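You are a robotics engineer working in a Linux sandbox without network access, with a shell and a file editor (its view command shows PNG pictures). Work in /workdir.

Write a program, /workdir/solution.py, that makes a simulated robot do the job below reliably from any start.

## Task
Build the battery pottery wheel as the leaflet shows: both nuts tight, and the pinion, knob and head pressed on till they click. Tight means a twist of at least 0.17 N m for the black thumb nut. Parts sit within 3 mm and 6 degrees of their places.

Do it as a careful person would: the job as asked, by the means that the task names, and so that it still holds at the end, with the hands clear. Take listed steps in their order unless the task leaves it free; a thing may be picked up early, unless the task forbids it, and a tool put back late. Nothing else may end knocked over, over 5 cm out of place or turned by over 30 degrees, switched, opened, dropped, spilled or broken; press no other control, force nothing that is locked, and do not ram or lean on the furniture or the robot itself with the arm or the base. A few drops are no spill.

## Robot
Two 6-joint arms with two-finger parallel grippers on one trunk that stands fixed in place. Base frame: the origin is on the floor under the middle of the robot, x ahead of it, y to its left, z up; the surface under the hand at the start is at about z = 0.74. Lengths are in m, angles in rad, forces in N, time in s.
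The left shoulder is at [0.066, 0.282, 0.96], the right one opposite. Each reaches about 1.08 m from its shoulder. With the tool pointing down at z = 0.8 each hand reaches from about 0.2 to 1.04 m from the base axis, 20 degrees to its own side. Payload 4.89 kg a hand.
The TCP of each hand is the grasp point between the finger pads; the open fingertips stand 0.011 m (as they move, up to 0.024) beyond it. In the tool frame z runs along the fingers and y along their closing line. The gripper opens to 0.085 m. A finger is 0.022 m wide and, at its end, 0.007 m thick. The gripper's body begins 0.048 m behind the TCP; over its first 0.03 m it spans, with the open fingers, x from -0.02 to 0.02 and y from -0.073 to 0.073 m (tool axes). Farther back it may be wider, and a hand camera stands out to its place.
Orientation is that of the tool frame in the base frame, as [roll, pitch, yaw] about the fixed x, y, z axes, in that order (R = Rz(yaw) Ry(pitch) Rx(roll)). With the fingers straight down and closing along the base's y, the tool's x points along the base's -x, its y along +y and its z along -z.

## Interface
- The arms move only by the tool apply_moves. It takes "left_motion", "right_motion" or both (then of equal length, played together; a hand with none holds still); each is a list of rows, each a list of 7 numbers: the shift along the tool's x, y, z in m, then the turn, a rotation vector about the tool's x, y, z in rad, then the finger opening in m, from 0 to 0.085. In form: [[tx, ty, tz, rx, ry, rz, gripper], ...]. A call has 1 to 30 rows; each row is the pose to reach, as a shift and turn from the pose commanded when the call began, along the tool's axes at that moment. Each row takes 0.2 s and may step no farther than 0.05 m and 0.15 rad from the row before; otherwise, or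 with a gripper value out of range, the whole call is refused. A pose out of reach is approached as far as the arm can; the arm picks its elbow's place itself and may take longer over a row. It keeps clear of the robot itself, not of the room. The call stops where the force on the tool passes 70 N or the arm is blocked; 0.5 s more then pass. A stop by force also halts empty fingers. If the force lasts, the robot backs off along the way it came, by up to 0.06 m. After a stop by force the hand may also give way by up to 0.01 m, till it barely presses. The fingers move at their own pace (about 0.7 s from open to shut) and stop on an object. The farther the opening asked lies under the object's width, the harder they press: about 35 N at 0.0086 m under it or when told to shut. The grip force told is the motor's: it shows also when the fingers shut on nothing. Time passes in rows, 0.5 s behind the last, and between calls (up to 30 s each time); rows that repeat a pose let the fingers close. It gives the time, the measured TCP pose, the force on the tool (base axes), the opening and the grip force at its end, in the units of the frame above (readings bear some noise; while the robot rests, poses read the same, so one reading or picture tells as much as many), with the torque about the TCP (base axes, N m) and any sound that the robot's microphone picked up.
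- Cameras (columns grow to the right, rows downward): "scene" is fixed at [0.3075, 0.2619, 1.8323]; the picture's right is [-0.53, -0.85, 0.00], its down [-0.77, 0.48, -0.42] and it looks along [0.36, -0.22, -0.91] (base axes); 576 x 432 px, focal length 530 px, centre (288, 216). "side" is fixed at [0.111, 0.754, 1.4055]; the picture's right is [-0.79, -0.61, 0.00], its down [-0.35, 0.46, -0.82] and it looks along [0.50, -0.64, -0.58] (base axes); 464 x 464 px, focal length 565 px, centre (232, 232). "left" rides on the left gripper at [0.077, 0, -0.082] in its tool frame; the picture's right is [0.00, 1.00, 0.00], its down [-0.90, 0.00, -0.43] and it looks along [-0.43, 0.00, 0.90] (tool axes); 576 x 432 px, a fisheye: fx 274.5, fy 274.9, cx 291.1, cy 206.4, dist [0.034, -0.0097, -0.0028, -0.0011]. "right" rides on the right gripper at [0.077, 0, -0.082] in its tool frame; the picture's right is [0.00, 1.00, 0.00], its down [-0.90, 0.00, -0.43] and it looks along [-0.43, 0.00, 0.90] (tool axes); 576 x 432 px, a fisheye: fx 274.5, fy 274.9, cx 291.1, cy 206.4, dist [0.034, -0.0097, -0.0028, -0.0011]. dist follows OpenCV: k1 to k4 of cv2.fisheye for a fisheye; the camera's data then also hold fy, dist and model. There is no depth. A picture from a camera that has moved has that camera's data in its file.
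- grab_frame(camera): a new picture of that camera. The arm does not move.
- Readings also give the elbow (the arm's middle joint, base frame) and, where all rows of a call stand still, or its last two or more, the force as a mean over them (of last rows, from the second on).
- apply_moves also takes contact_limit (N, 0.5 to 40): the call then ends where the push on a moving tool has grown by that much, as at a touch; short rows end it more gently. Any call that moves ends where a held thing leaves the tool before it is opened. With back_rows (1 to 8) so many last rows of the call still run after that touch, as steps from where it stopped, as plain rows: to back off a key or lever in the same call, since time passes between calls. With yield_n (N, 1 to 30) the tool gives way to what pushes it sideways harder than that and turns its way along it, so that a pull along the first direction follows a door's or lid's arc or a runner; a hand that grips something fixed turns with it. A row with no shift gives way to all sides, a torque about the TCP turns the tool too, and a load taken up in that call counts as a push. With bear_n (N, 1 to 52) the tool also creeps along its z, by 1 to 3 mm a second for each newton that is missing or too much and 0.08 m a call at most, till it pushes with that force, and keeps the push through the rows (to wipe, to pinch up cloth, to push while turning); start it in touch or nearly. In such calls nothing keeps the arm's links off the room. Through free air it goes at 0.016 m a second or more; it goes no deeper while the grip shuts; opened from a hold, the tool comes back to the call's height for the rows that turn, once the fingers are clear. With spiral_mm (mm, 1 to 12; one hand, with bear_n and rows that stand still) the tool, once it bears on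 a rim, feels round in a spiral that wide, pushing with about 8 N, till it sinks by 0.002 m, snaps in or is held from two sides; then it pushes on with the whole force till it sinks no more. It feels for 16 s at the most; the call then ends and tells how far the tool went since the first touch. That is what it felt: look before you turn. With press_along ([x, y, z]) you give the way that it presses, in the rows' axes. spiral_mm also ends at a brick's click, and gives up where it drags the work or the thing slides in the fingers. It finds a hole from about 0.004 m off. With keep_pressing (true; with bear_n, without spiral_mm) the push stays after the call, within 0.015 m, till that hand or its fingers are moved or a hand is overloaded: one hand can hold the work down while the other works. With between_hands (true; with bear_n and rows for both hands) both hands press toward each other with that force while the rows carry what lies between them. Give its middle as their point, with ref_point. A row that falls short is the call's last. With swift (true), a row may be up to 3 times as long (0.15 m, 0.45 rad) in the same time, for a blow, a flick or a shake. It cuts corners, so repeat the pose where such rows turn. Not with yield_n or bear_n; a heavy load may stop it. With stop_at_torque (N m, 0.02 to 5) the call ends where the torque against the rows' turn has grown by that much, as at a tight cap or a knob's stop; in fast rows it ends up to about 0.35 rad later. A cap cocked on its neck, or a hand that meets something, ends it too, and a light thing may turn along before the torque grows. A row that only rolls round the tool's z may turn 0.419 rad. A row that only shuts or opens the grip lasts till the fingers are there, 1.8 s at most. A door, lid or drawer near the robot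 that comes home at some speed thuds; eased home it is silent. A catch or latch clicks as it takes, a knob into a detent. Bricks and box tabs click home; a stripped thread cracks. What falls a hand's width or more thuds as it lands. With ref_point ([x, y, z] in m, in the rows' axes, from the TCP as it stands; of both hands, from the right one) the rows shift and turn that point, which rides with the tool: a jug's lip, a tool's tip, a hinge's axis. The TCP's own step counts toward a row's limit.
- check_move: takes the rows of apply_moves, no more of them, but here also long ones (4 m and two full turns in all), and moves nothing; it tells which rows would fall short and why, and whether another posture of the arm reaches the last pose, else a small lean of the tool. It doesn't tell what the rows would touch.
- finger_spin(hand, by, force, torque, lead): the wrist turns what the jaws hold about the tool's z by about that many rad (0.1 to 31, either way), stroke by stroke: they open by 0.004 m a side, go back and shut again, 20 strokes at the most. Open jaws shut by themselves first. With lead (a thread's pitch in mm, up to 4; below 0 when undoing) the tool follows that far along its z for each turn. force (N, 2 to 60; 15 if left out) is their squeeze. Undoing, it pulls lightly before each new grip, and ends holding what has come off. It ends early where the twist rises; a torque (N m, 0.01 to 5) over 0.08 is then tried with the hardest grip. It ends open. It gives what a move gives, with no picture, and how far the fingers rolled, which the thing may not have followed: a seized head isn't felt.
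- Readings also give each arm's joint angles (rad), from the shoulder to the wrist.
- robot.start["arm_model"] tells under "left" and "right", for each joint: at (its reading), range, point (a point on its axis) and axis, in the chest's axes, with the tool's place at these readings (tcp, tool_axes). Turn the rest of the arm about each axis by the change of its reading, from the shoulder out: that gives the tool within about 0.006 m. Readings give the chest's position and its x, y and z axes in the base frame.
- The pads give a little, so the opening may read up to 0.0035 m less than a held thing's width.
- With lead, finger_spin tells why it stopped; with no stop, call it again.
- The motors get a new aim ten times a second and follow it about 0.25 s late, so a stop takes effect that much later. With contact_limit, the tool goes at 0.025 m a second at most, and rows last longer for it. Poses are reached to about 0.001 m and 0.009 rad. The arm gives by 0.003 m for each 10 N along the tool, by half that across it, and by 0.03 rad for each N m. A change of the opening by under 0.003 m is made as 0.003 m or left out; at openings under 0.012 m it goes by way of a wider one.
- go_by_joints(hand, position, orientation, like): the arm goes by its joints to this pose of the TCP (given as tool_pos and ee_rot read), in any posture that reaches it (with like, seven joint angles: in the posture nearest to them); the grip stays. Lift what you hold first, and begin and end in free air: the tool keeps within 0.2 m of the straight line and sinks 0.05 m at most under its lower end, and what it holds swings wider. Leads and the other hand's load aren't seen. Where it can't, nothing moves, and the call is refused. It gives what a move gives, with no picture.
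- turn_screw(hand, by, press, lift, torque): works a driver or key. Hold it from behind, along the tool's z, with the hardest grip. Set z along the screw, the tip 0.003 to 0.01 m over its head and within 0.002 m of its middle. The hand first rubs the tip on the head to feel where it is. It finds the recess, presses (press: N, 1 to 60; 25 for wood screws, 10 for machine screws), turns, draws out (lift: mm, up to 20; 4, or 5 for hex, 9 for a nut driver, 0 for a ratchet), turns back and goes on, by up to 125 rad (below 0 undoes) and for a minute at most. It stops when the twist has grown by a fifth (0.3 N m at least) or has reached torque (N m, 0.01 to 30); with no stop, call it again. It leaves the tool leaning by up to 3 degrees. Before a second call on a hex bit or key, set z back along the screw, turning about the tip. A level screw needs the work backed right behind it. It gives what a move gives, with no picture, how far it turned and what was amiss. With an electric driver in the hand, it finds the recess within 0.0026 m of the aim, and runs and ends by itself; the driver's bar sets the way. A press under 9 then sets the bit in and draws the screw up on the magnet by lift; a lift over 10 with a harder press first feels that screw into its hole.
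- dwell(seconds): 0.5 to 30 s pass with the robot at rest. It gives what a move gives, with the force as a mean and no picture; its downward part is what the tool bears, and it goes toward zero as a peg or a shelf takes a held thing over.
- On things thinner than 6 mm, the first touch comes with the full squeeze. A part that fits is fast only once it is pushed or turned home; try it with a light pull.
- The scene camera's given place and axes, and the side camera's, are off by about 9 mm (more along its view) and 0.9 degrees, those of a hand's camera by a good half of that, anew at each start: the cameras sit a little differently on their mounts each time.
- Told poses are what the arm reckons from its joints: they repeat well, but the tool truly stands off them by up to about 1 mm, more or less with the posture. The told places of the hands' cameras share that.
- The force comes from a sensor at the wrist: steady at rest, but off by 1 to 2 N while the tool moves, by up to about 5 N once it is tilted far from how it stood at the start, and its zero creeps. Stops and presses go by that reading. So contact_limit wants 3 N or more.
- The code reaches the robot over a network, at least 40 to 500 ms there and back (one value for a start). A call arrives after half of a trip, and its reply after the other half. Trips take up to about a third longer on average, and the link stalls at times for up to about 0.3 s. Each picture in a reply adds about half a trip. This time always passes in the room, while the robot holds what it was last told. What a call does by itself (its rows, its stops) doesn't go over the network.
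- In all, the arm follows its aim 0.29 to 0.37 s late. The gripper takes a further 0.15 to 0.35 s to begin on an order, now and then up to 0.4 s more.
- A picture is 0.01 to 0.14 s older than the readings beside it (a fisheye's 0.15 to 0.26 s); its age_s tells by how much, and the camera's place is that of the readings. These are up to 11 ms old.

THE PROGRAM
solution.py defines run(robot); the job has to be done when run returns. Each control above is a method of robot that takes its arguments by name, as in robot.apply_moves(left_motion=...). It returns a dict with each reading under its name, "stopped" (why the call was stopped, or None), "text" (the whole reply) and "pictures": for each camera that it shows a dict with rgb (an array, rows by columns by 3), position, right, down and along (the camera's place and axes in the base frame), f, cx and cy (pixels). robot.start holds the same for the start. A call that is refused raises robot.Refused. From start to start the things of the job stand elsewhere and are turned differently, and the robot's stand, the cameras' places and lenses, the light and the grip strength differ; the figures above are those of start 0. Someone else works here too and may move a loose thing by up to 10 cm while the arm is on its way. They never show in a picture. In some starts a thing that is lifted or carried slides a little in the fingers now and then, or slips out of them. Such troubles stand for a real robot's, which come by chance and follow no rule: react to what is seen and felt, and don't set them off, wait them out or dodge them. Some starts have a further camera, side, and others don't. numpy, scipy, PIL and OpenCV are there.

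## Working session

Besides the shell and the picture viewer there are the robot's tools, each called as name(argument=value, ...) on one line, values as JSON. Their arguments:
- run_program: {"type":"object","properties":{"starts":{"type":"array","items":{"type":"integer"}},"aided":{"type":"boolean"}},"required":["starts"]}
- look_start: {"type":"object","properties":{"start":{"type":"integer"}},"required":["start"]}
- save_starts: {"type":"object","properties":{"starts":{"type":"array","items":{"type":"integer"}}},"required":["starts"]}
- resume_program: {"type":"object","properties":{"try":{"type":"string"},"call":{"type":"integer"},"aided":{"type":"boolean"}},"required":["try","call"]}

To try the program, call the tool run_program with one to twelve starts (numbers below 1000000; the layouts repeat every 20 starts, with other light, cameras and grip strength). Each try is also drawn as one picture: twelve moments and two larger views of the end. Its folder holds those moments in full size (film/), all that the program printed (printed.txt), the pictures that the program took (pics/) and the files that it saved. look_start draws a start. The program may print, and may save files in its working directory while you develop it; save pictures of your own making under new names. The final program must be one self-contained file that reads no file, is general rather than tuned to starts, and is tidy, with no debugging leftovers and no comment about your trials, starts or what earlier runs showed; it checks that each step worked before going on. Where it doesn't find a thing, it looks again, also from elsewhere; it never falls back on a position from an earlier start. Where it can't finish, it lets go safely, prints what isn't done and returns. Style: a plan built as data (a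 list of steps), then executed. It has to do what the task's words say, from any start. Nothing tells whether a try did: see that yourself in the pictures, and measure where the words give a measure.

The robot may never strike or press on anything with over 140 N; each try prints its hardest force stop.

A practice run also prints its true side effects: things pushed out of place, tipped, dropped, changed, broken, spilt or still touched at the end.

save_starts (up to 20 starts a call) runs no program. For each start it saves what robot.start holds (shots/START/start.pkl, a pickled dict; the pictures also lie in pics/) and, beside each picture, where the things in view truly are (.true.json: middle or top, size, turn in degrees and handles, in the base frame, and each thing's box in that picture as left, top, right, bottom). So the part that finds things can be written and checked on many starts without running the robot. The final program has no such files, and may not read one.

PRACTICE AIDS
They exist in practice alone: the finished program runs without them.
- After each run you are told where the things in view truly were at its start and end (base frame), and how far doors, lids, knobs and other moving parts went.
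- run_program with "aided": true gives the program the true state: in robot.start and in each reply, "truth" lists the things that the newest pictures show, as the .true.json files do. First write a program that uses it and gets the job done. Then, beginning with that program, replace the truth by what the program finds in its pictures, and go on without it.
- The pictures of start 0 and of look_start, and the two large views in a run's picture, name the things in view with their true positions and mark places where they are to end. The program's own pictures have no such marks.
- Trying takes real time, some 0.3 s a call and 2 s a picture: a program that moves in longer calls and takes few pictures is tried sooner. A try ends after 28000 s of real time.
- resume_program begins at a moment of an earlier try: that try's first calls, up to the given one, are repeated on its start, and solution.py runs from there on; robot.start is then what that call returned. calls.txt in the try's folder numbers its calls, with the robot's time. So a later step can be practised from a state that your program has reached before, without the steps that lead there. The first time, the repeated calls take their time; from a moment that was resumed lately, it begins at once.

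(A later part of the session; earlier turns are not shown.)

```bash
cd /workdir; cat dev/src/60* dev/src/65*
```

```text
# ---------------------------------------------------------------- choosing grips

FINGER_ROOM = 12 * MM       # by which the jaws stand wider than a part that they go round
HOVER = 20 * MM             # of the fingertips over a part that is looked at
STEEP = np.cos(63 * DEG)    # the tool never points less steeply down than this


@dataclass
class Way:
    """How a hand moves a part: the poses of the tool where it grips and where it lets go."""
    cost: float = np.inf
    hand: Hand = None
    width: float = 0
    pick: np.ndarray = None
    place: np.ndarray = None
    play: float = FINGER_ROOM       # of the jaws round the part as it is picked


def cheapest(ways):
    return min(ways, key=lambda way: way.cost, default=Way())


def clear_of(part, pose, tool, width):
    """The tool drawn back from a grip until its fingertips are well over the part."""
    tips = backed(tool, -tip_reach(width))
    return backed(tool, (carry(pose, part.cloud)[:, 2].max() + HOVER - tips[2, 3]) / -tool[2, 2])


def grip_cost(hand, tool, width, rise, points, play=FINGER_ROOM):
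    """How awkward a grip is; infinite where the hand would hit something or cannot rise from it.

    With the least play, fingers that might graze a neighbour are allowed, at a high cost.
    """
    if not (hand.reaches(tool) and hand.reaches(raised(tool, rise))):
        return np.inf
    room = hand.room(tool, width + play, points)
    if room < (play - 8 * MM) / 2.6 or over_table(gripper(width) + CAMERA_AND_WRIST, tool) < MM:
        return np.inf
    tight = 0.02 / min(room, 0.02) if room > MM else 60 - 40 * room / MM
    span, twist = hand.span(tool), abs(hand.posture(tool)[2])
    return tight + 0.25 * twist + 2 * (twist > 2.6) + span + 60 * max(0, span - 0.78)


def grips(part, pose, lean):
    """The tool poses that hold an upright part by its first handle; the second half is the first turned round."""
    handle = part.handles[0]
    jaws = np.arange(0, 180, 15) if handle.jaws is None else np.array(handle.jaws)
    tips = carry(pose, np.array([handle.x, 0, part.tips + 11 * np.sin(lean)]) * MM)
    return [backed(frame(tips, tool_axes(yaw_of(pose) + turn * DEG, lean)), tip_reach(handle.width * MM))
            for turn in np.r_[jaws - 90, jaws + 90]]


def upright_way(hand, part, source, target, rise, lean, points):
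    """The best way for a hand to move an upright part by its first handle, given how far it must rise from the target."""
    width, picks, places = part.handles[0].width * MM, grips(part, source, lean), grips(part, target, lean)
    costs = np.add.outer([grip_cost(hand, pick, width, part.height - part.tips * MM + HOVER, points) for pick in picks],
                         [grip_cost(hand, place, width, rise, points) for place in places])
    if part.keyed:
        same = np.eye(len(picks), dtype=bool)
        costs[~(same | np.roll(same, len(picks) // 2, 0) & (part.period == 180))] = np.inf
    i, j = np.unravel_index(costs.argmin(), costs.shape)
    return Way(costs[i, j] + 20 * lean, hand, width, picks[i], places[j])


def approaches(part, up):
    """(rank, width, point, tool axes) in the part's frame: across each handle and, last, from end to end."""
    for rank, handle in enumerate(part.handles):
        turns = (np.arctan2(up[1], up[0]) / DEG + np.arange(0, 360, 15) if handle.jaws is None
                 else np.add.outer(handle.jaws, (-90, 90)).ravel())
        for turn, lean in product(turns, range(-180, 180, 10)):
            axes = tool_axes(turn * DEG, lean * DEG)
            along = axes[:, 1] if handle.jaws is None else np.array([1, 0, 0])
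            for x in {handle.x, -handle.x if handle.jaws is None else handle.x}:
                yield rank, handle.width * MM, (x * along + (0, 0, handle.height)) * MM, axes
    for turn, lean in product((0, np.pi), range(-180, 180, 15)):
        yield 3, part.height, part.middle, rot([np.pi / 2, 0, 0]) @ tool_axes(turn, lean * DEG)


def holds(part, pose):
    """(cost, width, tool pose in the part's frame) of the grips from above on a part that lies in any way."""
    up = pose[2, :3]
    for rank, width, point, axes in approaches(part, up):
        askew, steepness = abs(up @ axes[:, 1]), -up @ axes[:, 2]
        if askew > 0.6 or steepness < STEEP:
            continue
        for depth, offset in product((8, 4, 1), (0, 4, -4, 8, -8)):
            hold = backed(frame(point + axes @ (offset, 0, depth) * MM, axes), tip_reach(width))
            if (over_table(gripper(width) + CAMERA_AND_WRIST, pose @ hold) > MM
                    and clearance(gripper(width + 3 * MM), hold, part.cloud) > MM
                    and clearance(gripper(width + FINGER_ROOM), hold, part.cloud) > 1.5 * MM):
                yield 2 * rank + 6 / depth + abs(offset) / 4 + 8 * askew + 4 * (1 - steepness), width, hold


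def stance(part, hold, width, lying):
    """(cost, pose at the origin of the table) in which a held part is put down as nearly upright as the hold allows.

    What cannot be stood up in one go is laid down so that it stays; if need be, just as it is `lying`.
    """
    tilts = [(4 * tilt / part.rights, tilt) for tilt in np.linspace(0, part.rights, 5)]
    tilts += [(20 + rest / 6, rest) for rest in part.rests]
    options = [(cost, frame(axes=rot(hold[:3, 1] * sign * tilt * DEG)))
               for cost, tilt in tilts for sign in (1, -1) if abs(hold[2, 1]) < 0.5]
    options.append((55, frame(axes=lying[:3, :3])))
    for cost, pose in options:
        steepness = -pose[2, :3] @ hold[:3, 2]
        if steepness > STEEP:
            pose[2, 3] = TABLE - carry(pose, part.cloud)[:, 2].min()
            if over_table(gripper(width) + CAMERA_AND_WRIST, pose @ hold) > 1.5 * MM:
                return cost + 4 * (1 - steepness), pose
    return np.inf, None


@lru_cache(20)
def righting_holds(part, up):
    """Some (width, hold) by which a part that lies on the table with this direction up can be brought nearer to upright."""
    pose = frame(axes=rot(unit(np.cross(up, (1e-9, 0, 1))) * np.arccos(up[2])))
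    pose[2, 3] = TABLE - carry(pose, part.cloud)[:, 2].min()
    found = {}
    for _, width, hold in holds(part, pose):
        stand = stance(part, hold, width, pose)[1]
        if stand is not None and lean_of(stand) < lean_of(pose) - 0.1:
            found.setdefault((width, *hold[:3, :3].round(2).ravel()), (width, hold))
    return list(found.values())


def way_to_table(hands, part, source, usable, spots, points, suits):
    """A way to put a part, by one of the usable holds, on the first spot that has room and at which its pose `suits`."""
    near, lying = points[norm(points - source[:3, 3], axis=1) < 0.45], settled(part, source)
    choices, failed = [], set()
    for cost, width, hold in usable:
        extra, stand = stance(part, hold, width, lying)
        for hand in hands if stand is not None else ():
            for play in FINGER_ROOM / np.array([1, 2, 3]):
                awkward = grip_cost(hand, source @ hold, width, 0.04, near, play)
                if awkward < np.inf:
                    choices.append((cost + extra + awkward + 0.06 / play, Way(0, hand, width, source @ hold, play=play), hold, stand))
                if awkward < 8:
                    break
    for _, way, hold, stand in sorted(choices, key=lambda choice: choice[0]):
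        kind = way.hand, *(stand @ hold)[2, :3].round(1)
        for x, y in spots if kind not in failed else ():
            targets = [upright(x, y, 0, yaw * DEG) @ stand for yaw in range(0, 360, 20)]
            places = [(grip_cost(way.hand, target @ hold, way.width, 0.04, points), target) for target in targets
                      if way.hand.reaches(target @ hold) and clearance(part.bounds, target, points) > 10 * MM]
            for way.cost, target in sorted(places, key=lambda place: place[0])[:3]:
                if way.cost < np.inf and suits(target):
                    way.place = target @ hold
                    return way
        failed.add(kind)
    return Way()


# ---------------------------------------------------------------- what stands where

SURE = 0.13                 # least rating at which a part counts as seen
LIKELY = 0.045              # the same for one that is known to have gone astray
PILE = 0.13                 # no fallen part lies higher than this over the table


class Bench:
    """The table and the poses of all things whose place is known."""

    def __init__(self):
        self.table = None       # its outline
        self.loose = {}         # in the base frame; the chassis and the leaflet are among them
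        self.mounted = {}       # in the frame of the chassis

    def pose_of(self, part):
        return self.loose[CHASSIS] @ self.mounted[part] if part in self.mounted else self.loose[part]

    def things(self, without=()):
        parts = [*self.loose, *(self.mounted if CHASSIS in self.loose else ())]
        return [(part, self.pose_of(part)) for part in parts if part not in without]

    def missing(self):
        parts = [CHASSIS] + [step.part for step in PLAN]
        return [part for part in parts if part not in self.loose and part not in self.mounted]

    def points(self, without=()):
        """Points on everything that a hand could run into."""
        return cloud_of(self.things(without))

    def around(self, part, pose):
        return neighbours(self.things(), part, pose)

    def backdrops(self, views):
        return [Backdrop(view, self.things(), self.table) for view in views]

    def grid(self, low, high, step, headway=0.0):
        """A lattice that fills a box, and which of its points are over the table and over what stands on it."""
        points = lattice(low, high, step)
        lowest = points[:, :, :1]
        heights = headroom(lowest.reshape(-1, 3), self.things()).reshape(lowest.shape[:3]) + points[..., 2] - low[2]
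        return points, (inland(self.table, lowest) > 0) & (heights > headway)

    def spots(self, part, source):
        """Places on the table that have room for a part, the handiest first."""
        grid = lattice(self.table.min(0), self.table.max(0), 0.025).reshape(-1, 2)
        grid = grid[inland(self.table, grid) > part.radius + 0.04]
        room = cKDTree(self.points([part])[:, :2]).query(grid)[0] - part.high[1]
        costs = norm(grid - source[:2, 3], axis=1) + 1.5 * norm(grid - (0.6, 0), axis=1) - 6 * np.minimum(room, 0.05)
        return grid[[i for i in np.argsort(costs) if room[i] > 15 * MM][:80]]

    def seat(self, step, present=None):
        """Where a step's part has to go, turned as little as may be from its present pose."""
        part, seat = step.part, self.loose[CHASSIS] @ step.seat
        if step.onto in self.mounted:
            home = next(earlier.seat for earlier in PLAN if earlier.part is step.onto)
            seat[:2, 3] = (self.pose_of(step.onto) @ inv(home) @ step.seat)[:2, 3]
        wanted, yaw = yaw_of(seat), yaw_of(seat if present is None else present)
        if step.meshes:
            other = self.pose_of(step.meshes)
            toward = np.arctan2(*(other - seat)[1::-1, 3])
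            wanted = toward + part.period * (DEG / 2 - (yaw_of(other) - toward - np.pi) / step.meshes.period)
        if part.keyed or step.meshes:
            yaw += wrap(wanted - yaw, part.period * DEG)
        return upright(*seat[:3, 3], yaw)

    def lined_up(self, step, pose, distance, lean):
        """Whether a step's part is in its seat or straight over it, within a distance and a lean."""
        seat = self.seat(step, pose)
        turned = step.part.keyed and abs(wrap(yaw_of(pose) - yaw_of(seat))) > 4 * DEG
        return apart(pose, seat) < distance and lean_of(pose) < lean and not turned

    def sight(self, views, part, distance, **options):
        """(rating, pose) of a part within about a distance of its known pose."""
        pose = self.pose_of(part)
        return rate(views, part, pose, freedom(part, pose, distance), self.around(part, pose), **options)

    def sight_wheel(self, views):
        """Measures where the chassis with all its parts stands; tells whether it is about where it was."""
        model = [(part.solids, self.pose_of(part)) for part in (CHASSIS, *self.mounted)]
        others = neighbours(self.loose.items(), CHASSIS, self.loose[CHASSIS])
        pose, support = fit(views, model, [0.004, 0.004, 0, 0, 0, 0.05], others, reaches=WIDE_REACHES)
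        note('chassis', support, inv(self.loose[CHASSIS]) @ pose)
        if support > 0.2:
            self.loose[CHASSIS] = pose
        return support > 0.2

    def check_wheel(self, views):
        if not self.sight_wheel(views):
            raise Lost(CHASSIS, self.loose.pop(CHASSIS))

    def forget_gone(self, views):
        """Strikes out the loose things whose places these views show well, but without them; tells whether there were any."""
        gone = []
        for part, pose in self.loose.items():
            others = neighbours(self.loose.items(), part, pose) if part is CHASSIS else self.around(part, pose)
            good = [view for view in views if view.shows(carry(pose, part.cloud[::5]), others).mean() > 0.85
                    and unit(view.eye - pose[:3, 3])[2] > 0.7]
            if not good or part is LEAFLET or part is CHASSIS and COVER in self.missing():
                continue
            least = SURE / 2 if standing(pose) else LIKELY / 4
            if not (self.sight_wheel(good) if part is CHASSIS else self.sight(good, part, 0.003)[0] > least):
                note('gone', part.name)
                gone.append(part)
        for part in gone:
            del self.loose[part]
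        return bool(gone)

    def enter(self, matches, least):
        """Enters the good ones among (rating, pose, part), each part and each place once."""
        for rating, pose, part in sorted(matches, key=lambda match: -match[0]):
            taken = any(norm(carry(at, thing.middle) - carry(pose, part.middle)) < 9 * MM
                        for thing, at in self.loose.items() if thing.colour == part.colour)
            if rating > least and part not in self.loose and not taken:
                self.loose[part] = pose
                note('found', part.name, rating, pose)

    def find_standing(self, views, parts):
        """Looks in the views for parts that stand upright on the table."""
        known, backdrops, matches = self.things(), self.backdrops(views), []
        for part in parts:
            shown = COVER if part is CHASSIS and COVER in self.mounted else part
            within = np.eye(4) if shown is part else self.mounted[shown]
            level = TABLE + within[2, 3] + shown.core[2]
            if part is LEAFLET:
                points, yaws = lattice((0.95, -0.2, level), (1.1, 0.2, level), 0.15).reshape(-1, 3), [0]
            else:
                grid = self.grid((*self.table.min(0), level), (*self.table.max(0), level), max(3 * MM, part.radius / 12))
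                points = candidates(backdrops, shown, *grid, 3 if part.radius > 0.04 else 6)
                yaws = np.arange(0, part.period, 20) * DEG if part.keyed else [0]
            for point in points:
                rating, pose = match_standing(backdrops, shown, point, yaws, known)
                matches.append((rating, pose @ inv(within), part))
        self.enter(matches, SURE)

    def traces(self, views, part, count, near=None, reach=0.0):
        """(rating, pose) of a part in any pose at the likeliest points round a place or anywhere on the table."""
        known, backdrops = self.things(), self.backdrops(views)
        low, high = (self.table.min(0), self.table.max(0)) if near is None else (near - reach, near + reach)
        step, size = max(3 * MM, part.radius / 10, (high - low).max() / 180), norm(part.high - part.middle)
        points, allowed = self.grid((*low, TABLE + 4 * MM), (*high, TABLE + PILE), step, 3 * MM)
        distance = cKDTree(self.points([LEAFLET])).query(points, distance_upper_bound=size)[0]
        allowed &= (distance > 3 * MM) & (np.minimum(distance, points[..., 2] - TABLE) < size)
        on_wheel = (abs(carry(inv(self.loose[CHASSIS]), points)) < CHASSIS.high + (0, 0, 1)).all(-1)
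        points = [point for region in (on_wheel, ~on_wheel)
                  for point in candidates(backdrops, part, points, allowed & region, count)]
        matches = [match_fallen(backdrops, part, point, known) for point in points]
        note('traces', part.name, *[x for point, match in zip(points, matches) for x in (point * 1000, match[0])])
        return sorted(matches, key=lambda match: -match[0])

    def identify(self, views, part, near):
        """Looks in close views of a place for a part, or another missing one of its colour."""
        alike = {other.name: other for other in [*self.missing(), part] if other.colour == part.colour}
        self.enter([(*match, other) for other in alike.values()
                    for match in self.traces(views, other, 2, near, 0.02 + part.radius)[:1]], LIKELY)
```

```bash
cd /workdir; cat dev/src/40* dev/src/50*
```

```text
# ---------------------------------------------------------------- finding things

def likeness(seen, expected):
    """How well colours agree, from 0 to 1. Shade counts for little, hue for much."""
    ratio = np.log(seen + np.float32(35)) - np.log(expected + np.float32(35))
    shade = ratio.mean(-1)
    hue = ((ratio - shade[..., None]) ** 2).sum(-1)
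    return np.exp(-0.5 * (hue / 0.11 ** 2 + (shade / np.where(shade < 0, 0.4, 0.25)) ** 2))


def likeness_to(view, colours, seen):
    """Likeness to the best of the named materials."""
    blends = np.array([(0, 1, 0), (0.5, 0.5, 0), (1, 0, 0), (0.6, 0, 0.4), (0.2, 0, 0.8), (-0.2, 0, 1.2)])
    faces = np.minimum(np.concatenate([blends @ COLOURS[colour] for colour in colours]) * view.gain, 255)
    return np.max([likeness(seen, face) for face in faces.astype(np.float32)], axis=0)


def likeness_to_wood(view, seen):
    """Likeness to the table, which an overexposed picture shows in its true hue only in the shade."""
    wood = WOOD * view.gain
    return np.maximum(likeness(seen, np.minimum(wood, 255)), likeness(seen, wood * min(1, 255 / wood.max())))


def inland(corners, points):
    """How far inside a convex, counter-clockwise outline the points lie."""
    inward = unit(np.roll(corners, -1, 0) - corners) @ [[0, 1], [-1, 0]]
    return (points[..., :2] @ inward.T - (corners * inward).sum(1)).min(-1)


class Backdrop:
    """A view at half size, and how well the table and the things already known explain each pixel."""

    def __init__(self, view, known, table):
        self.view = view
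        self.seen = cv2.pyrDown(view.rgb).astype(np.float32)
        pixels = lattice((0, 0), np.array(self.seen.shape[:2]) - 1, 1)[..., ::-1] * 2
        rays = view.rays(pixels)
        self.explained = likeness_to_wood(view, self.seen)
        self.open = inland(table, view.on_table(rays)) > 0.008
        for part, pose in known:
            low, high = view.window(part, pose, 6)
            near = ((pixels >= low) & (pixels <= high)).all(-1)
            which, level = np.full(near.shape, -1), np.zeros(near.shape)
            _, which[near], level[near] = cast([(part.solids, pose)], view.eye, rays[near])
            covered, fits = maximum_filter(which >= 0, 3), np.ones(near.shape)
            if part is not LEAFLET:
                fits[covered] = likeness_to(view, {solid.colour for solid in part.solids}, self.seen[covered])
            # A dark part stands out from the chassis only if the plate's even grey is taken strictly.
            plate = ~maximum_filter((which != 2) | (level < 0.99), 3)
            if part is CHASSIS and plate.any():
                fits[plate] = likeness(self.seen[plate], np.median(self.seen[plate], axis=0)) ** 2
                fits *= 3
            self.explained[covered] = np.maximum(self.explained, fits)[covered]
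            self.open |= covered
        self.open &= view.inside(pixels) & (cast(view.screens, view.eye, rays.reshape(-1, 3))[1].reshape(self.open.shape) < 0)

    def novelty(self, colours):
        """For each pixel, the chance that it shows one of the materials where none is known to be."""
        fits = likeness_to(self.view, colours, self.seen)
        return (fits / (fits + self.explained + 0.03)).astype(np.float32)


def candidates(backdrops, part, points, allowed, count):
    """Of the allowed points of a lattice, those on which the views agree that something of the part's colour is there."""
    total, weight = 0, 0.3
    for backdrop in backdrops:
        view = backdrop.view
        size = min((part.high - part.low)[:2]) / 2 * view.focal[0] / 2 / (view.eye[2] - TABLE)
        novelty, shown = np.maximum(backdrop.novelty([part.colour]), 0.2) - 0.2, backdrop.open.astype(np.float32)
        inner, outer = (cv2.GaussianBlur(novelty * shown, (0, 0), k * size)
                        / (cv2.GaussianBlur(shown, (0, 0), k * size) + 0.01) for k in (0.5, 1.5))
        pixels = view.project(points)
        trust = sample(shown, pixels / 2) * view.inside(pixels) * unit(view.eye - points)[..., 2] ** 4
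        total, weight = total + trust * sample(inner - 0.7 * outer, pixels / 2), weight + trust
    votes = allowed * total / weight
    peaks = (votes == maximum_filter(votes, 7)) & (votes > max(0.02, 0.2 * votes.max()))
    return points[peaks][np.argsort(-votes[peaks])[:count]]


class Trial:
    """Rates poses of a part near one point by how its colours fill its silhouette, and only that."""

    def __init__(self, backdrops, part, point, others):
        self.part, self.patches = part, []
        reach = norm(part.high - part.middle) * 1.2 + 10 * MM
        for backdrop in backdrops:
            view = backdrop.view
            radius = reach * view.focal[0] / norm(point - view.eye)
            pixels = view.project(point) + lattice((-radius, -radius), (radius, radius), max(1, radius / 22)).reshape(-1, 2)
            pixels = pixels[view.inside(pixels) & (sample(backdrop.open.astype(np.float32), pixels / 2) > 0.9)]
            rays, seen = view.rays(pixels), sample(view.rgb.astype(np.float32), pixels)
            explained = sample(backdrop.explained.astype(np.float32), pixels / 2)
            fits = {colour: likeness_to(view, [colour], seen) for colour in {s.colour for s in part.solids}}
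            chances = np.array([fits[s.colour] / (fits[s.colour] + explained + 0.03) for s in part.solids])
            self.patches.append((view.eye, rays, cast(others, view.eye, rays)[0], chances))

    def gain(self, pose):
        total = 0
        for eye, rays, hidden_beyond, chances in self.patches:
            depth, which, _ = cast([(self.part.solids, pose)], eye, rays)
            shown = np.flatnonzero(depth < hidden_beyond)
            total += (chances[which[shown], shown] - 0.3).sum()
        return total

    def climb(self, pose, steps):
        """Improves a pose by shifts and by turns about the part's middle, in ever smaller steps."""
        best, middle = self.gain(pose), frame(self.part.middle)
        for scale in (1, 0.5, 0.25):
            for _ in range(4):
                before = best
                for step in np.diag(steps)[np.flatnonzero(steps)] * scale:
                    for sign in (1, -1):
                        tried = pose @ middle @ nudge(sign * step) @ inv(middle)
                        gain = self.gain(tried)
                        if gain > best:
                            best, pose = gain, tried
                            break
                if best == before:
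                    break
        return best, pose


def colour_match(view, part, pose, others):
    """The share of what stands out from the background in a silhouette, or like the part round it, that the part explains.

    Also sets how the part's material is lit in the view.
    """
    low, high = view.window(part, pose, 10)
    grid = lattice(low, high, max(1, (high - low).max() / 70))
    shape, pixels, scene = grid.shape[:2], grid.reshape(-1, 2), [(part.solids, pose), *others]
    rays = view.rays(pixels)
    _, which, level = cast(scene, view.eye, rays)
    own = (which >= 0) & (which < len(part.solids))
    near = maximum_filter(own.reshape(shape), 11).ravel() & view.inside(pixels)
    near &= cast(view.screens, view.eye, rays)[1] < 0
    if (own & near).sum() < 20:
        return 0.0
    seen, inner = np.log(sample(view.rgb, pixels)[near] + 35.0), maximum_filter(own.reshape(shape), 3).ravel()[near]

    def misfit(colours):
        colours = cv2.GaussianBlur(colours.reshape(*shape, 3), (0, 0), 1).reshape(-1, 3)
        error = seen - np.log(colours[near] + 35)
        error -= 0.75 * error.mean(1, keepdims=True)
        return ((error - 0.8 * error.mean()) ** 2).sum(1)

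    def misfit_in(light):
        view.light[part.colour] = light
        return misfit(view.colours(scene, which, level))[inner].sum()

    under_hand = norm(carry(pose, part.middle) - view.tool[:3, 3]) < 0.07
    best = misfit_in(min((0, 0.4, 0.8, 1.2) + (-0.25, -0.45, -0.65) * bool(under_hand), key=misfit_in))
    bare = misfit(view.paint(others, pixels))
    alike = np.min([misfit(view.colours(scene, 0 * which, 0 * level + facing)) for facing in (0, 0.5, 1)], axis=0)
    return max(0, bare[inner].sum() - best) / (bare[inner].sum() + np.maximum(bare - alike, 0)[~inner].sum())


def rate(views, part, pose, spread, others, **options):
    """Fits a part from a pose; gives how sure it is that the part is there, from 0 to 1, and the fitted pose."""
    for view in views:
        colour_match(view, part, pose, others)
    phases = (0, -1 / 3, 1 / 3) if isinstance(part.solids[0], Gear) else (0,)
    pose, support = max((fit(views, [(part.solids, pose @ upright(0, 0, 0, phase * part.period * DEG))], spread, others, **options)
                         for phase in phases), key=lambda result: result[1])
    return support * np.mean([colour_match(view, part, pose, others) for view in views]) ** 2, pose


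def cloud_of(things):
    return np.concatenate([np.zeros((0, 3))] + [carry(pose, part.cloud) for part, pose in things])


def neighbours(known, part, pose):
    return [(thing.solids, at) for thing, at in known if thing is not part and apart(at, pose) < thing.radius + part.radius + 0.05]


def headroom(points, known):
    """Height of each point over the table, or over the top of what is known to stand there."""
    eye = points.mean(0) + (0, 0, 100)
    depth = cast([(part.solids, pose) for part, pose in known], eye, unit(points - eye))[0]
    return np.minimum(depth - norm(points - eye, axis=1), points[:, 2] - TABLE)


def best_views(backdrops, part, point, count=3):
    """The backdrops that show a place largest and from most nearly above."""
    def merit(backdrop):
        view = backdrop.view
        shown = view.shows(point + lattice((-1, -1, 0), (1, 1, 0), 1).reshape(-1, 3) * 0.6 * part.radius).mean()
        return shown ** 2 * (view.eye[2] - point[2]) / norm(view.eye - point) ** 2
    merits = np.array([merit(backdrop) for backdrop in backdrops])
    return [backdrops[i] for i in np.argsort(-merits)[:count] if merits[i] >= 0.2 * merits.max()]


def match_standing(backdrops, part, point, yaws, known):
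    """The best (rating, pose) of a part that stands upright with its core near a point."""
    chosen, others = best_views(backdrops, part, point), neighbours(known, part, frame(point))
    trial = Trial(chosen, part, point, others)
    core, views = frame(part.core), [backdrop.view for backdrop in chosen]
    starts = sorted((upright(*point, yaw) @ inv(core) for yaw in yaws), key=trial.gain)[-4:]
    steps = [part.radius / 6, part.radius / 6, 0, 0, 0, 0.15 * part.keyed]
    pose = max((trial.climb(start, steps) for start in starts), key=lambda result: result[0])[1]
    reaches = (12, 8, 5, 3, 2, 1.5) if part.radius > 0.1 else (3, 2, 1.5, 1, 1)
    matches = [rate(views, part, pose, freedom(part, pose, 0.01), others, reaches=reaches)]
    if part.period == 360:      # its outline may be much the same when it is turned round
        twin = matches[0][1] @ frame(part.middle) @ upright(0, 0, 0, np.pi) @ frame(-part.middle)
        matches.append(rate(views, part, twin, freedom(part, twin, 0.01), others, reaches=reaches))
    return max(matches, key=lambda match: match[0])


def settled(part, pose):
    """The nearest pose in which a part stays on the table by itself."""
    up, core = pose[2, :3], frame(part.core)
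    tilt = min((0, *part.rests), key=lambda rest: abs(rest * DEG - lean_of(pose))) * DEG
    side = np.arctan2(up[1], up[0])
    side -= wrap(side, np.pi / 2) * part.keyed
    rest = np.array([np.sin(tilt) * np.cos(side), np.sin(tilt) * np.sin(side), np.cos(tilt)])
    pose = pose @ core @ frame(axes=rot(unit(np.cross(rest, up)) * np.arccos(min(1, rest @ up)))) @ inv(core)
    return raised(pose, TABLE - carry(pose, part.cloud)[:, 2].min())


def match_fallen(backdrops, part, point, known):
    """The best (rating, pose) of a part that rests in any way with its core near a point."""
    chosen, others = best_views(backdrops, part, point), neighbours(known, part, frame(point))
    views, trial = [backdrop.view for backdrop in chosen], Trial(chosen, part, point, others)
    size, core, steepest = norm(part.high - part.middle), frame(part.core), max(part.rests) + 20

    def borne(pose):
        """From 0 to 1, how well a pose neither floats nor lies in something; only the cover is hollow."""
        heights = headroom(carry(pose, part.cloud), known)
        sunk = (heights < -2 * MM).mean() * (part is not COVER)
        return np.exp(-(sunk / 0.2) ** 2 - (max(0, heights.min()) / 0.005) ** 2)

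    def refined(pose):
        rating, pose = rate(views, part, pose, np.repeat([0.005, 0.15], 3), others,
                            reaches=(12, 8) * (part is COVER) + (5, 3, 2, 1.5, 1, 1))
        cloud, rest = carry(pose, part.cloud), settled(part, pose)
        found = [(rating * borne(pose), raised(pose, max(0, TABLE - cloud[:, 2].min())))]
        if norm(carry(rest, part.cloud) - cloud, axis=1).max() < 7 * MM:
            rating, rest = rate(views, part, rest, freedom(part, rest, 0.002), others)
            found.append((1.3 * rating * borne(rest), rest))
        return found if lean_of(pose) < steepest * DEG else [(0, rest)]

    spins, matches = range(0, part.period, 45) if part.keyed else [0], []
    for tilt in [tilt for tilt in (0, 15, 40, 65, 90, 120, 150, 180) if tilt < steepest]:
        steps = np.array([size / 6, size / 6, size / 6, 0.25 * (tilt > 0), 0.25 * (tilt > 0), 0.25 * part.keyed])
        starts = [upright(*point, heading * DEG) @ frame(axes=rot([0, tilt * DEG, 0])) @ upright(0, 0, 0, spin * DEG) @ inv(core)
                  for heading in range(0, 360 if tilt % 180 or part.keyed else 1, 30) for spin in spins]
        for start in sorted(starts, key=trial.gain)[-2:]:
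            matches += refined(trial.climb(start, steps)[1])
    for axis in [0, 1, 2, 0, 1, 2] if part.keyed else [0, 0]:      # much the same outline shows when it is turned round or over
        twin = max(matches, key=lambda match: match[0])[1] @ core @ frame(axes=rot(np.pi * np.eye(3)[axis])) @ inv(core)
        matches += refined(twin) if lean_of(twin) < steepest * DEG else []
    rating, pose = max(matches, key=lambda match: match[0])
    if part.reversible and pose[2, 2] < 0:
        pose = pose @ frame((0, 0, part.height), rot([np.pi, 0, 0]))
    return rating, pose


def table_outline(views):
    """The corners of the table's top, as far as the views show it."""
    cells = lattice((0.2, -0.8, TABLE), (1.3, 0.8, TABLE), 0.01)[:, :, 0]
    votes = 0
    for view in views:
        shown = view.shows(cells.reshape(-1, 3)).reshape(cells.shape[:2])
        votes = votes + shown * (likeness_to_wood(view, sample(view.rgb, view.project(cells))) - 0.45)
    wooden = cv2.morphologyEx((votes > 0).astype(np.uint8), cv2.MORPH_OPEN, np.ones((7, 7))) > 0
    return cv2.convexHull(cells[wooden][:, :2].astype(np.float32))[:, 0]
# ---------------------------------------------------------------- the hands

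WIDE_OPEN = 0.085
LONGEST_SPAN = 0.812        # from the shoulder to the first wrist joint
WRIST_RANGE = 2.95
JOINT_RADIUS = 0.07
CAMERA_AND_WRIST = [box('black', 72, 0, 76, 70, -135, -70), box('black', 0, 0, 130, 130, -310, -160)]


class Trouble(Exception):
    """Something went wrong with a step, which can be tried again."""


class Lost(Trouble):
    """A thing is not where it was taken to be."""

    def __init__(self, part, pose):
        super().__init__(f'the {part.name} is not where it should be')
        self.part, self.near = part, pose[:2, 3]


class Hopeless(Exception):
    """The job cannot be finished."""


@dataclass
class Load:
    part: Part
    held: np.ndarray        # the part's pose in the tool frame
    width: float            # of the jaws on it
    place: np.ndarray       # a pose of the tool at which it can be put on the table
    skewed: bool = False


def tool_axes(heading, lean=0.0):
    """Fingers down, the camera looking toward `heading` and the fingertips leaning that way."""
    return rot([0, 0, heading]) @ rot([0, -lean, 0]) @ np.diag([-1.0, 1.0, -1.0])


def plumb(tool):
    return frame(tool[:3, 3], tool_axes(np.arctan2(-tool[0, 1], tool[1, 1])))


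def clearance(boxes, pose, points):
    """Least distance from the points to boxes that stand at a pose."""
    local = carry(inv(pose), points)
    local = local[(abs(local[:, :2]) < 0.2).all(1)]
    return min(solid.distance(local).min() for solid in boxes) if len(local) else 1


def over_table(boxes, pose):
    """Height of the boxes' lowest corner over the table."""
    return carry(pose, np.concatenate([rim for solid in boxes for rim in solid.rims]))[:, 2].min() - TABLE


class Hand:
    """One arm with its gripper and camera. `pose` is the commanded pose of the TCP."""

    def __init__(self, robot, name):
        self.robot, self.name = robot, name
        self.side = 1 if name == 'left' else -1
        self.shoulder = np.array([0.06, 0.42 * self.side, 0.96])
        self.rest = frame((0.38, 0.56 * self.side, 1.0), tool_axes(0))
        self.mount = np.eye(4)      # from the camera's told pose to its true one
        self.height_error = 0.0     # of the told poses, against the table
        self.gain = np.ones(3)      # of the camera, in its last picture
        self.brackets = []          # the camera's told pose in the tool frame, from each picture
        self.heard = ''             # all sounds since this was last cleared
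        self.load = None
        self.read(robot.start)
        self.pose = self.measured
        self.opening = min(self.width, WIDE_OPEN)

    def read(self, reply):
        self.reply = reply
        self.width = reply[f'{self.name}_gripper_width']
        self.heard += str(reply.get('heard', ''))

    @property
    def measured(self):
        axes = Rotation.from_euler('xyz', self.reply[f'{self.name}_ee_rot']).as_matrix()
        return raised(frame(self.reply[f'{self.name}_tool_pos'], axes), -self.height_error)

    def look(self):
        picture = self.robot.grab_frame(camera=self.name)['pictures'][self.name]
        told = raised(told_pose(picture), -self.height_error)
        self.brackets.append(inv(self.measured) @ told)
        bracket = np.mean(self.brackets, axis=0)
        u, _, vt = np.linalg.svd(bracket[:3, :3])
        self.pose = told @ inv(frame(bracket[:3, 3], u @ vt))
        view = View(picture, told, self.mount, self.pose, min(self.width, WIDE_OPEN), self.gain)
        self.gain = view.gain
        return view

    def outward(self, point):
        return np.arctan2(point[1] - self.shoulder[1], point[0] - self.shoulder[0])

    def posture(self, pose):
        """At a pose: the points along the wrist from the hand to the forearm, the arm's bearing and its last joint's turn."""
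        last = backed(pose, 0.242)[:3, 3]
        bearing = self.outward(last) + self.side * np.arcsin(min(1, 0.134 / norm((last - self.shoulder)[:2])))
        across = np.array([-np.sin(bearing), np.cos(bearing), 0])
        link = unit(np.cross(pose[:3, 2], across))
        middle = last - 0.1 * link
        joints = np.array([last, middle, middle - across * ((last - self.shoulder) @ across)])
        return joints, bearing, np.arctan2(link @ pose[:3, 1], -link @ pose[:3, 0])

    def span(self, pose):
        return norm(self.posture(pose)[0][-1] - self.shoulder)

    def reaches(self, pose):
        spare_twist = WRIST_RANGE - abs(self.posture(pose)[2]) - 0.6 * (1 + pose[2, 2])     # to lean, the wrist needs more
        return self.span(pose) < LONGEST_SPAN - 2 * MM and spare_twist > 0 and pose[1, 3] * self.side > -0.3

    def nearest_reached(self, pose):
        """The pose, drawn toward the shoulder as far as is needed to reach it."""
        inward = frame((*unit(self.shoulder[:2] - pose[:2, 3]) * 3 * MM, 0))
        while self.span(pose) > LONGEST_SPAN:
            pose = inward @ pose
        return pose

    def room(self, pose, opening, points):
        """Least distance from the points to the hand at a pose, or from its wrist to the table."""
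        joints = self.posture(pose)[0]
        nearest = min(norm(points[::3] - joint, axis=1).min(initial=joint[2] - TABLE) for joint in joints)
        return min(clearance(gripper(opening) + CAMERA_AND_WRIST, pose, points), nearest - JOINT_RADIUS)

    def free_room(self, pose, points):
        """The same for the hand as it is now, and for what it holds."""
        beside_load = clearance(self.load.part.bounds, pose @ self.load.held, points) if self.load else 1
        return min(self.room(pose, max(self.opening, self.width), points), beside_load)

    def between(self, start, end, step=0.047):
        """Poses in rows' distance along the straight way from one pose to another, within the wrist's range."""
        (_, bearing0, twist0), (_, bearing1, twist1) = self.posture(start), self.posture(end)
        shift, swing = end[:3, 3] - start[:3, 3], bearing1 - twist1 - bearing0 + twist0
        swing += wrap(yaw_of(plumb(end)) - yaw_of(plumb(start)) - swing)
        rest = turn_of(inv(upright(0, 0, 0, swing) @ start) @ end)
        count = int(max(norm(shift) / step, (abs(swing) + norm(rest)) / 0.14)) + 1
        return [frame(start[:3, 3] + t * shift, rot([0, 0, t * swing]) @ start[:3, :3] @ rot(t * rest))
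                for t in np.arange(1, count + 1) / count]

    def play(self, poses, **options):
        """Goes through the poses; returns why the motion was stopped, or None."""
        for first in range(0, len(poses), 22):
            start, batch = self.pose, poses[first:first + 22]
            rows = [[*map(float, (*step[:3, 3], *turn_of(step), self.opening))] for step in inv(start) @ np.array(batch)]
            self.read(self.robot.apply_moves(**{f'{self.name}_motion': rows}, **options))
            error = inv(batch[-1]) @ self.measured
            short = norm(error[:3, 3]) > 6 * MM or norm(turn_of(error)) > 0.05
            self.pose = self.measured if short or self.reply['stopped'] or 'bear_n' in options else batch[-1]
            self.check_hold()
            if self.reply['stopped'] or short and 'bear_n' not in options:
                return self.reply['stopped'] or 'the arm fell short'
        return None

    def move(self, *poses, step=0.047, **options):
        """Goes straight from pose to pose, with a halt at each corner."""
        rows, start = [], self.pose
        for pose in poses:
            rows += rows[-1:] + self.between(start, pose, step)
            start = pose
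        return self.play(rows, **options)

    def go(self, *poses, **options):
        """Like move, through free air."""
        stopped = self.move(*poses, **options)
        if stopped:
            raise Trouble(f'the {self.name} hand did not get where it was sent: {stopped}')

    def bear(self, poses, force, **options):
        """Goes through the poses while it presses straight down."""
        return self.play(poses, bear_n=force, press_along=[*map(float, -self.pose[2, :3])], **options)

    def withdraw(self, pose):
        """Goes to a pose after pressing; the first move only takes the push off."""
        self.move(self.nearest_reached(pose))
        self.pose = self.measured
        self.go(self.nearest_reached(pose))

    def check_hold(self):
        if not self.load:
            return
        part, change = self.load.part, abs(self.width - self.load.width)
        if self.width < min(self.load.width - 3 * MM, 3 * MM):
            self.load = None
            raise Lost(part, self.pose)
        if change > 2.5 * MM:
            self.load.width, self.load.skewed = self.width, True
            raise Trouble(f'the {part.name} has turned in the fingers')

    def set_opening(self, opening):
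        self.opening = float(np.clip(opening, 0, WIDE_OPEN))
        self.play([self.pose])
```

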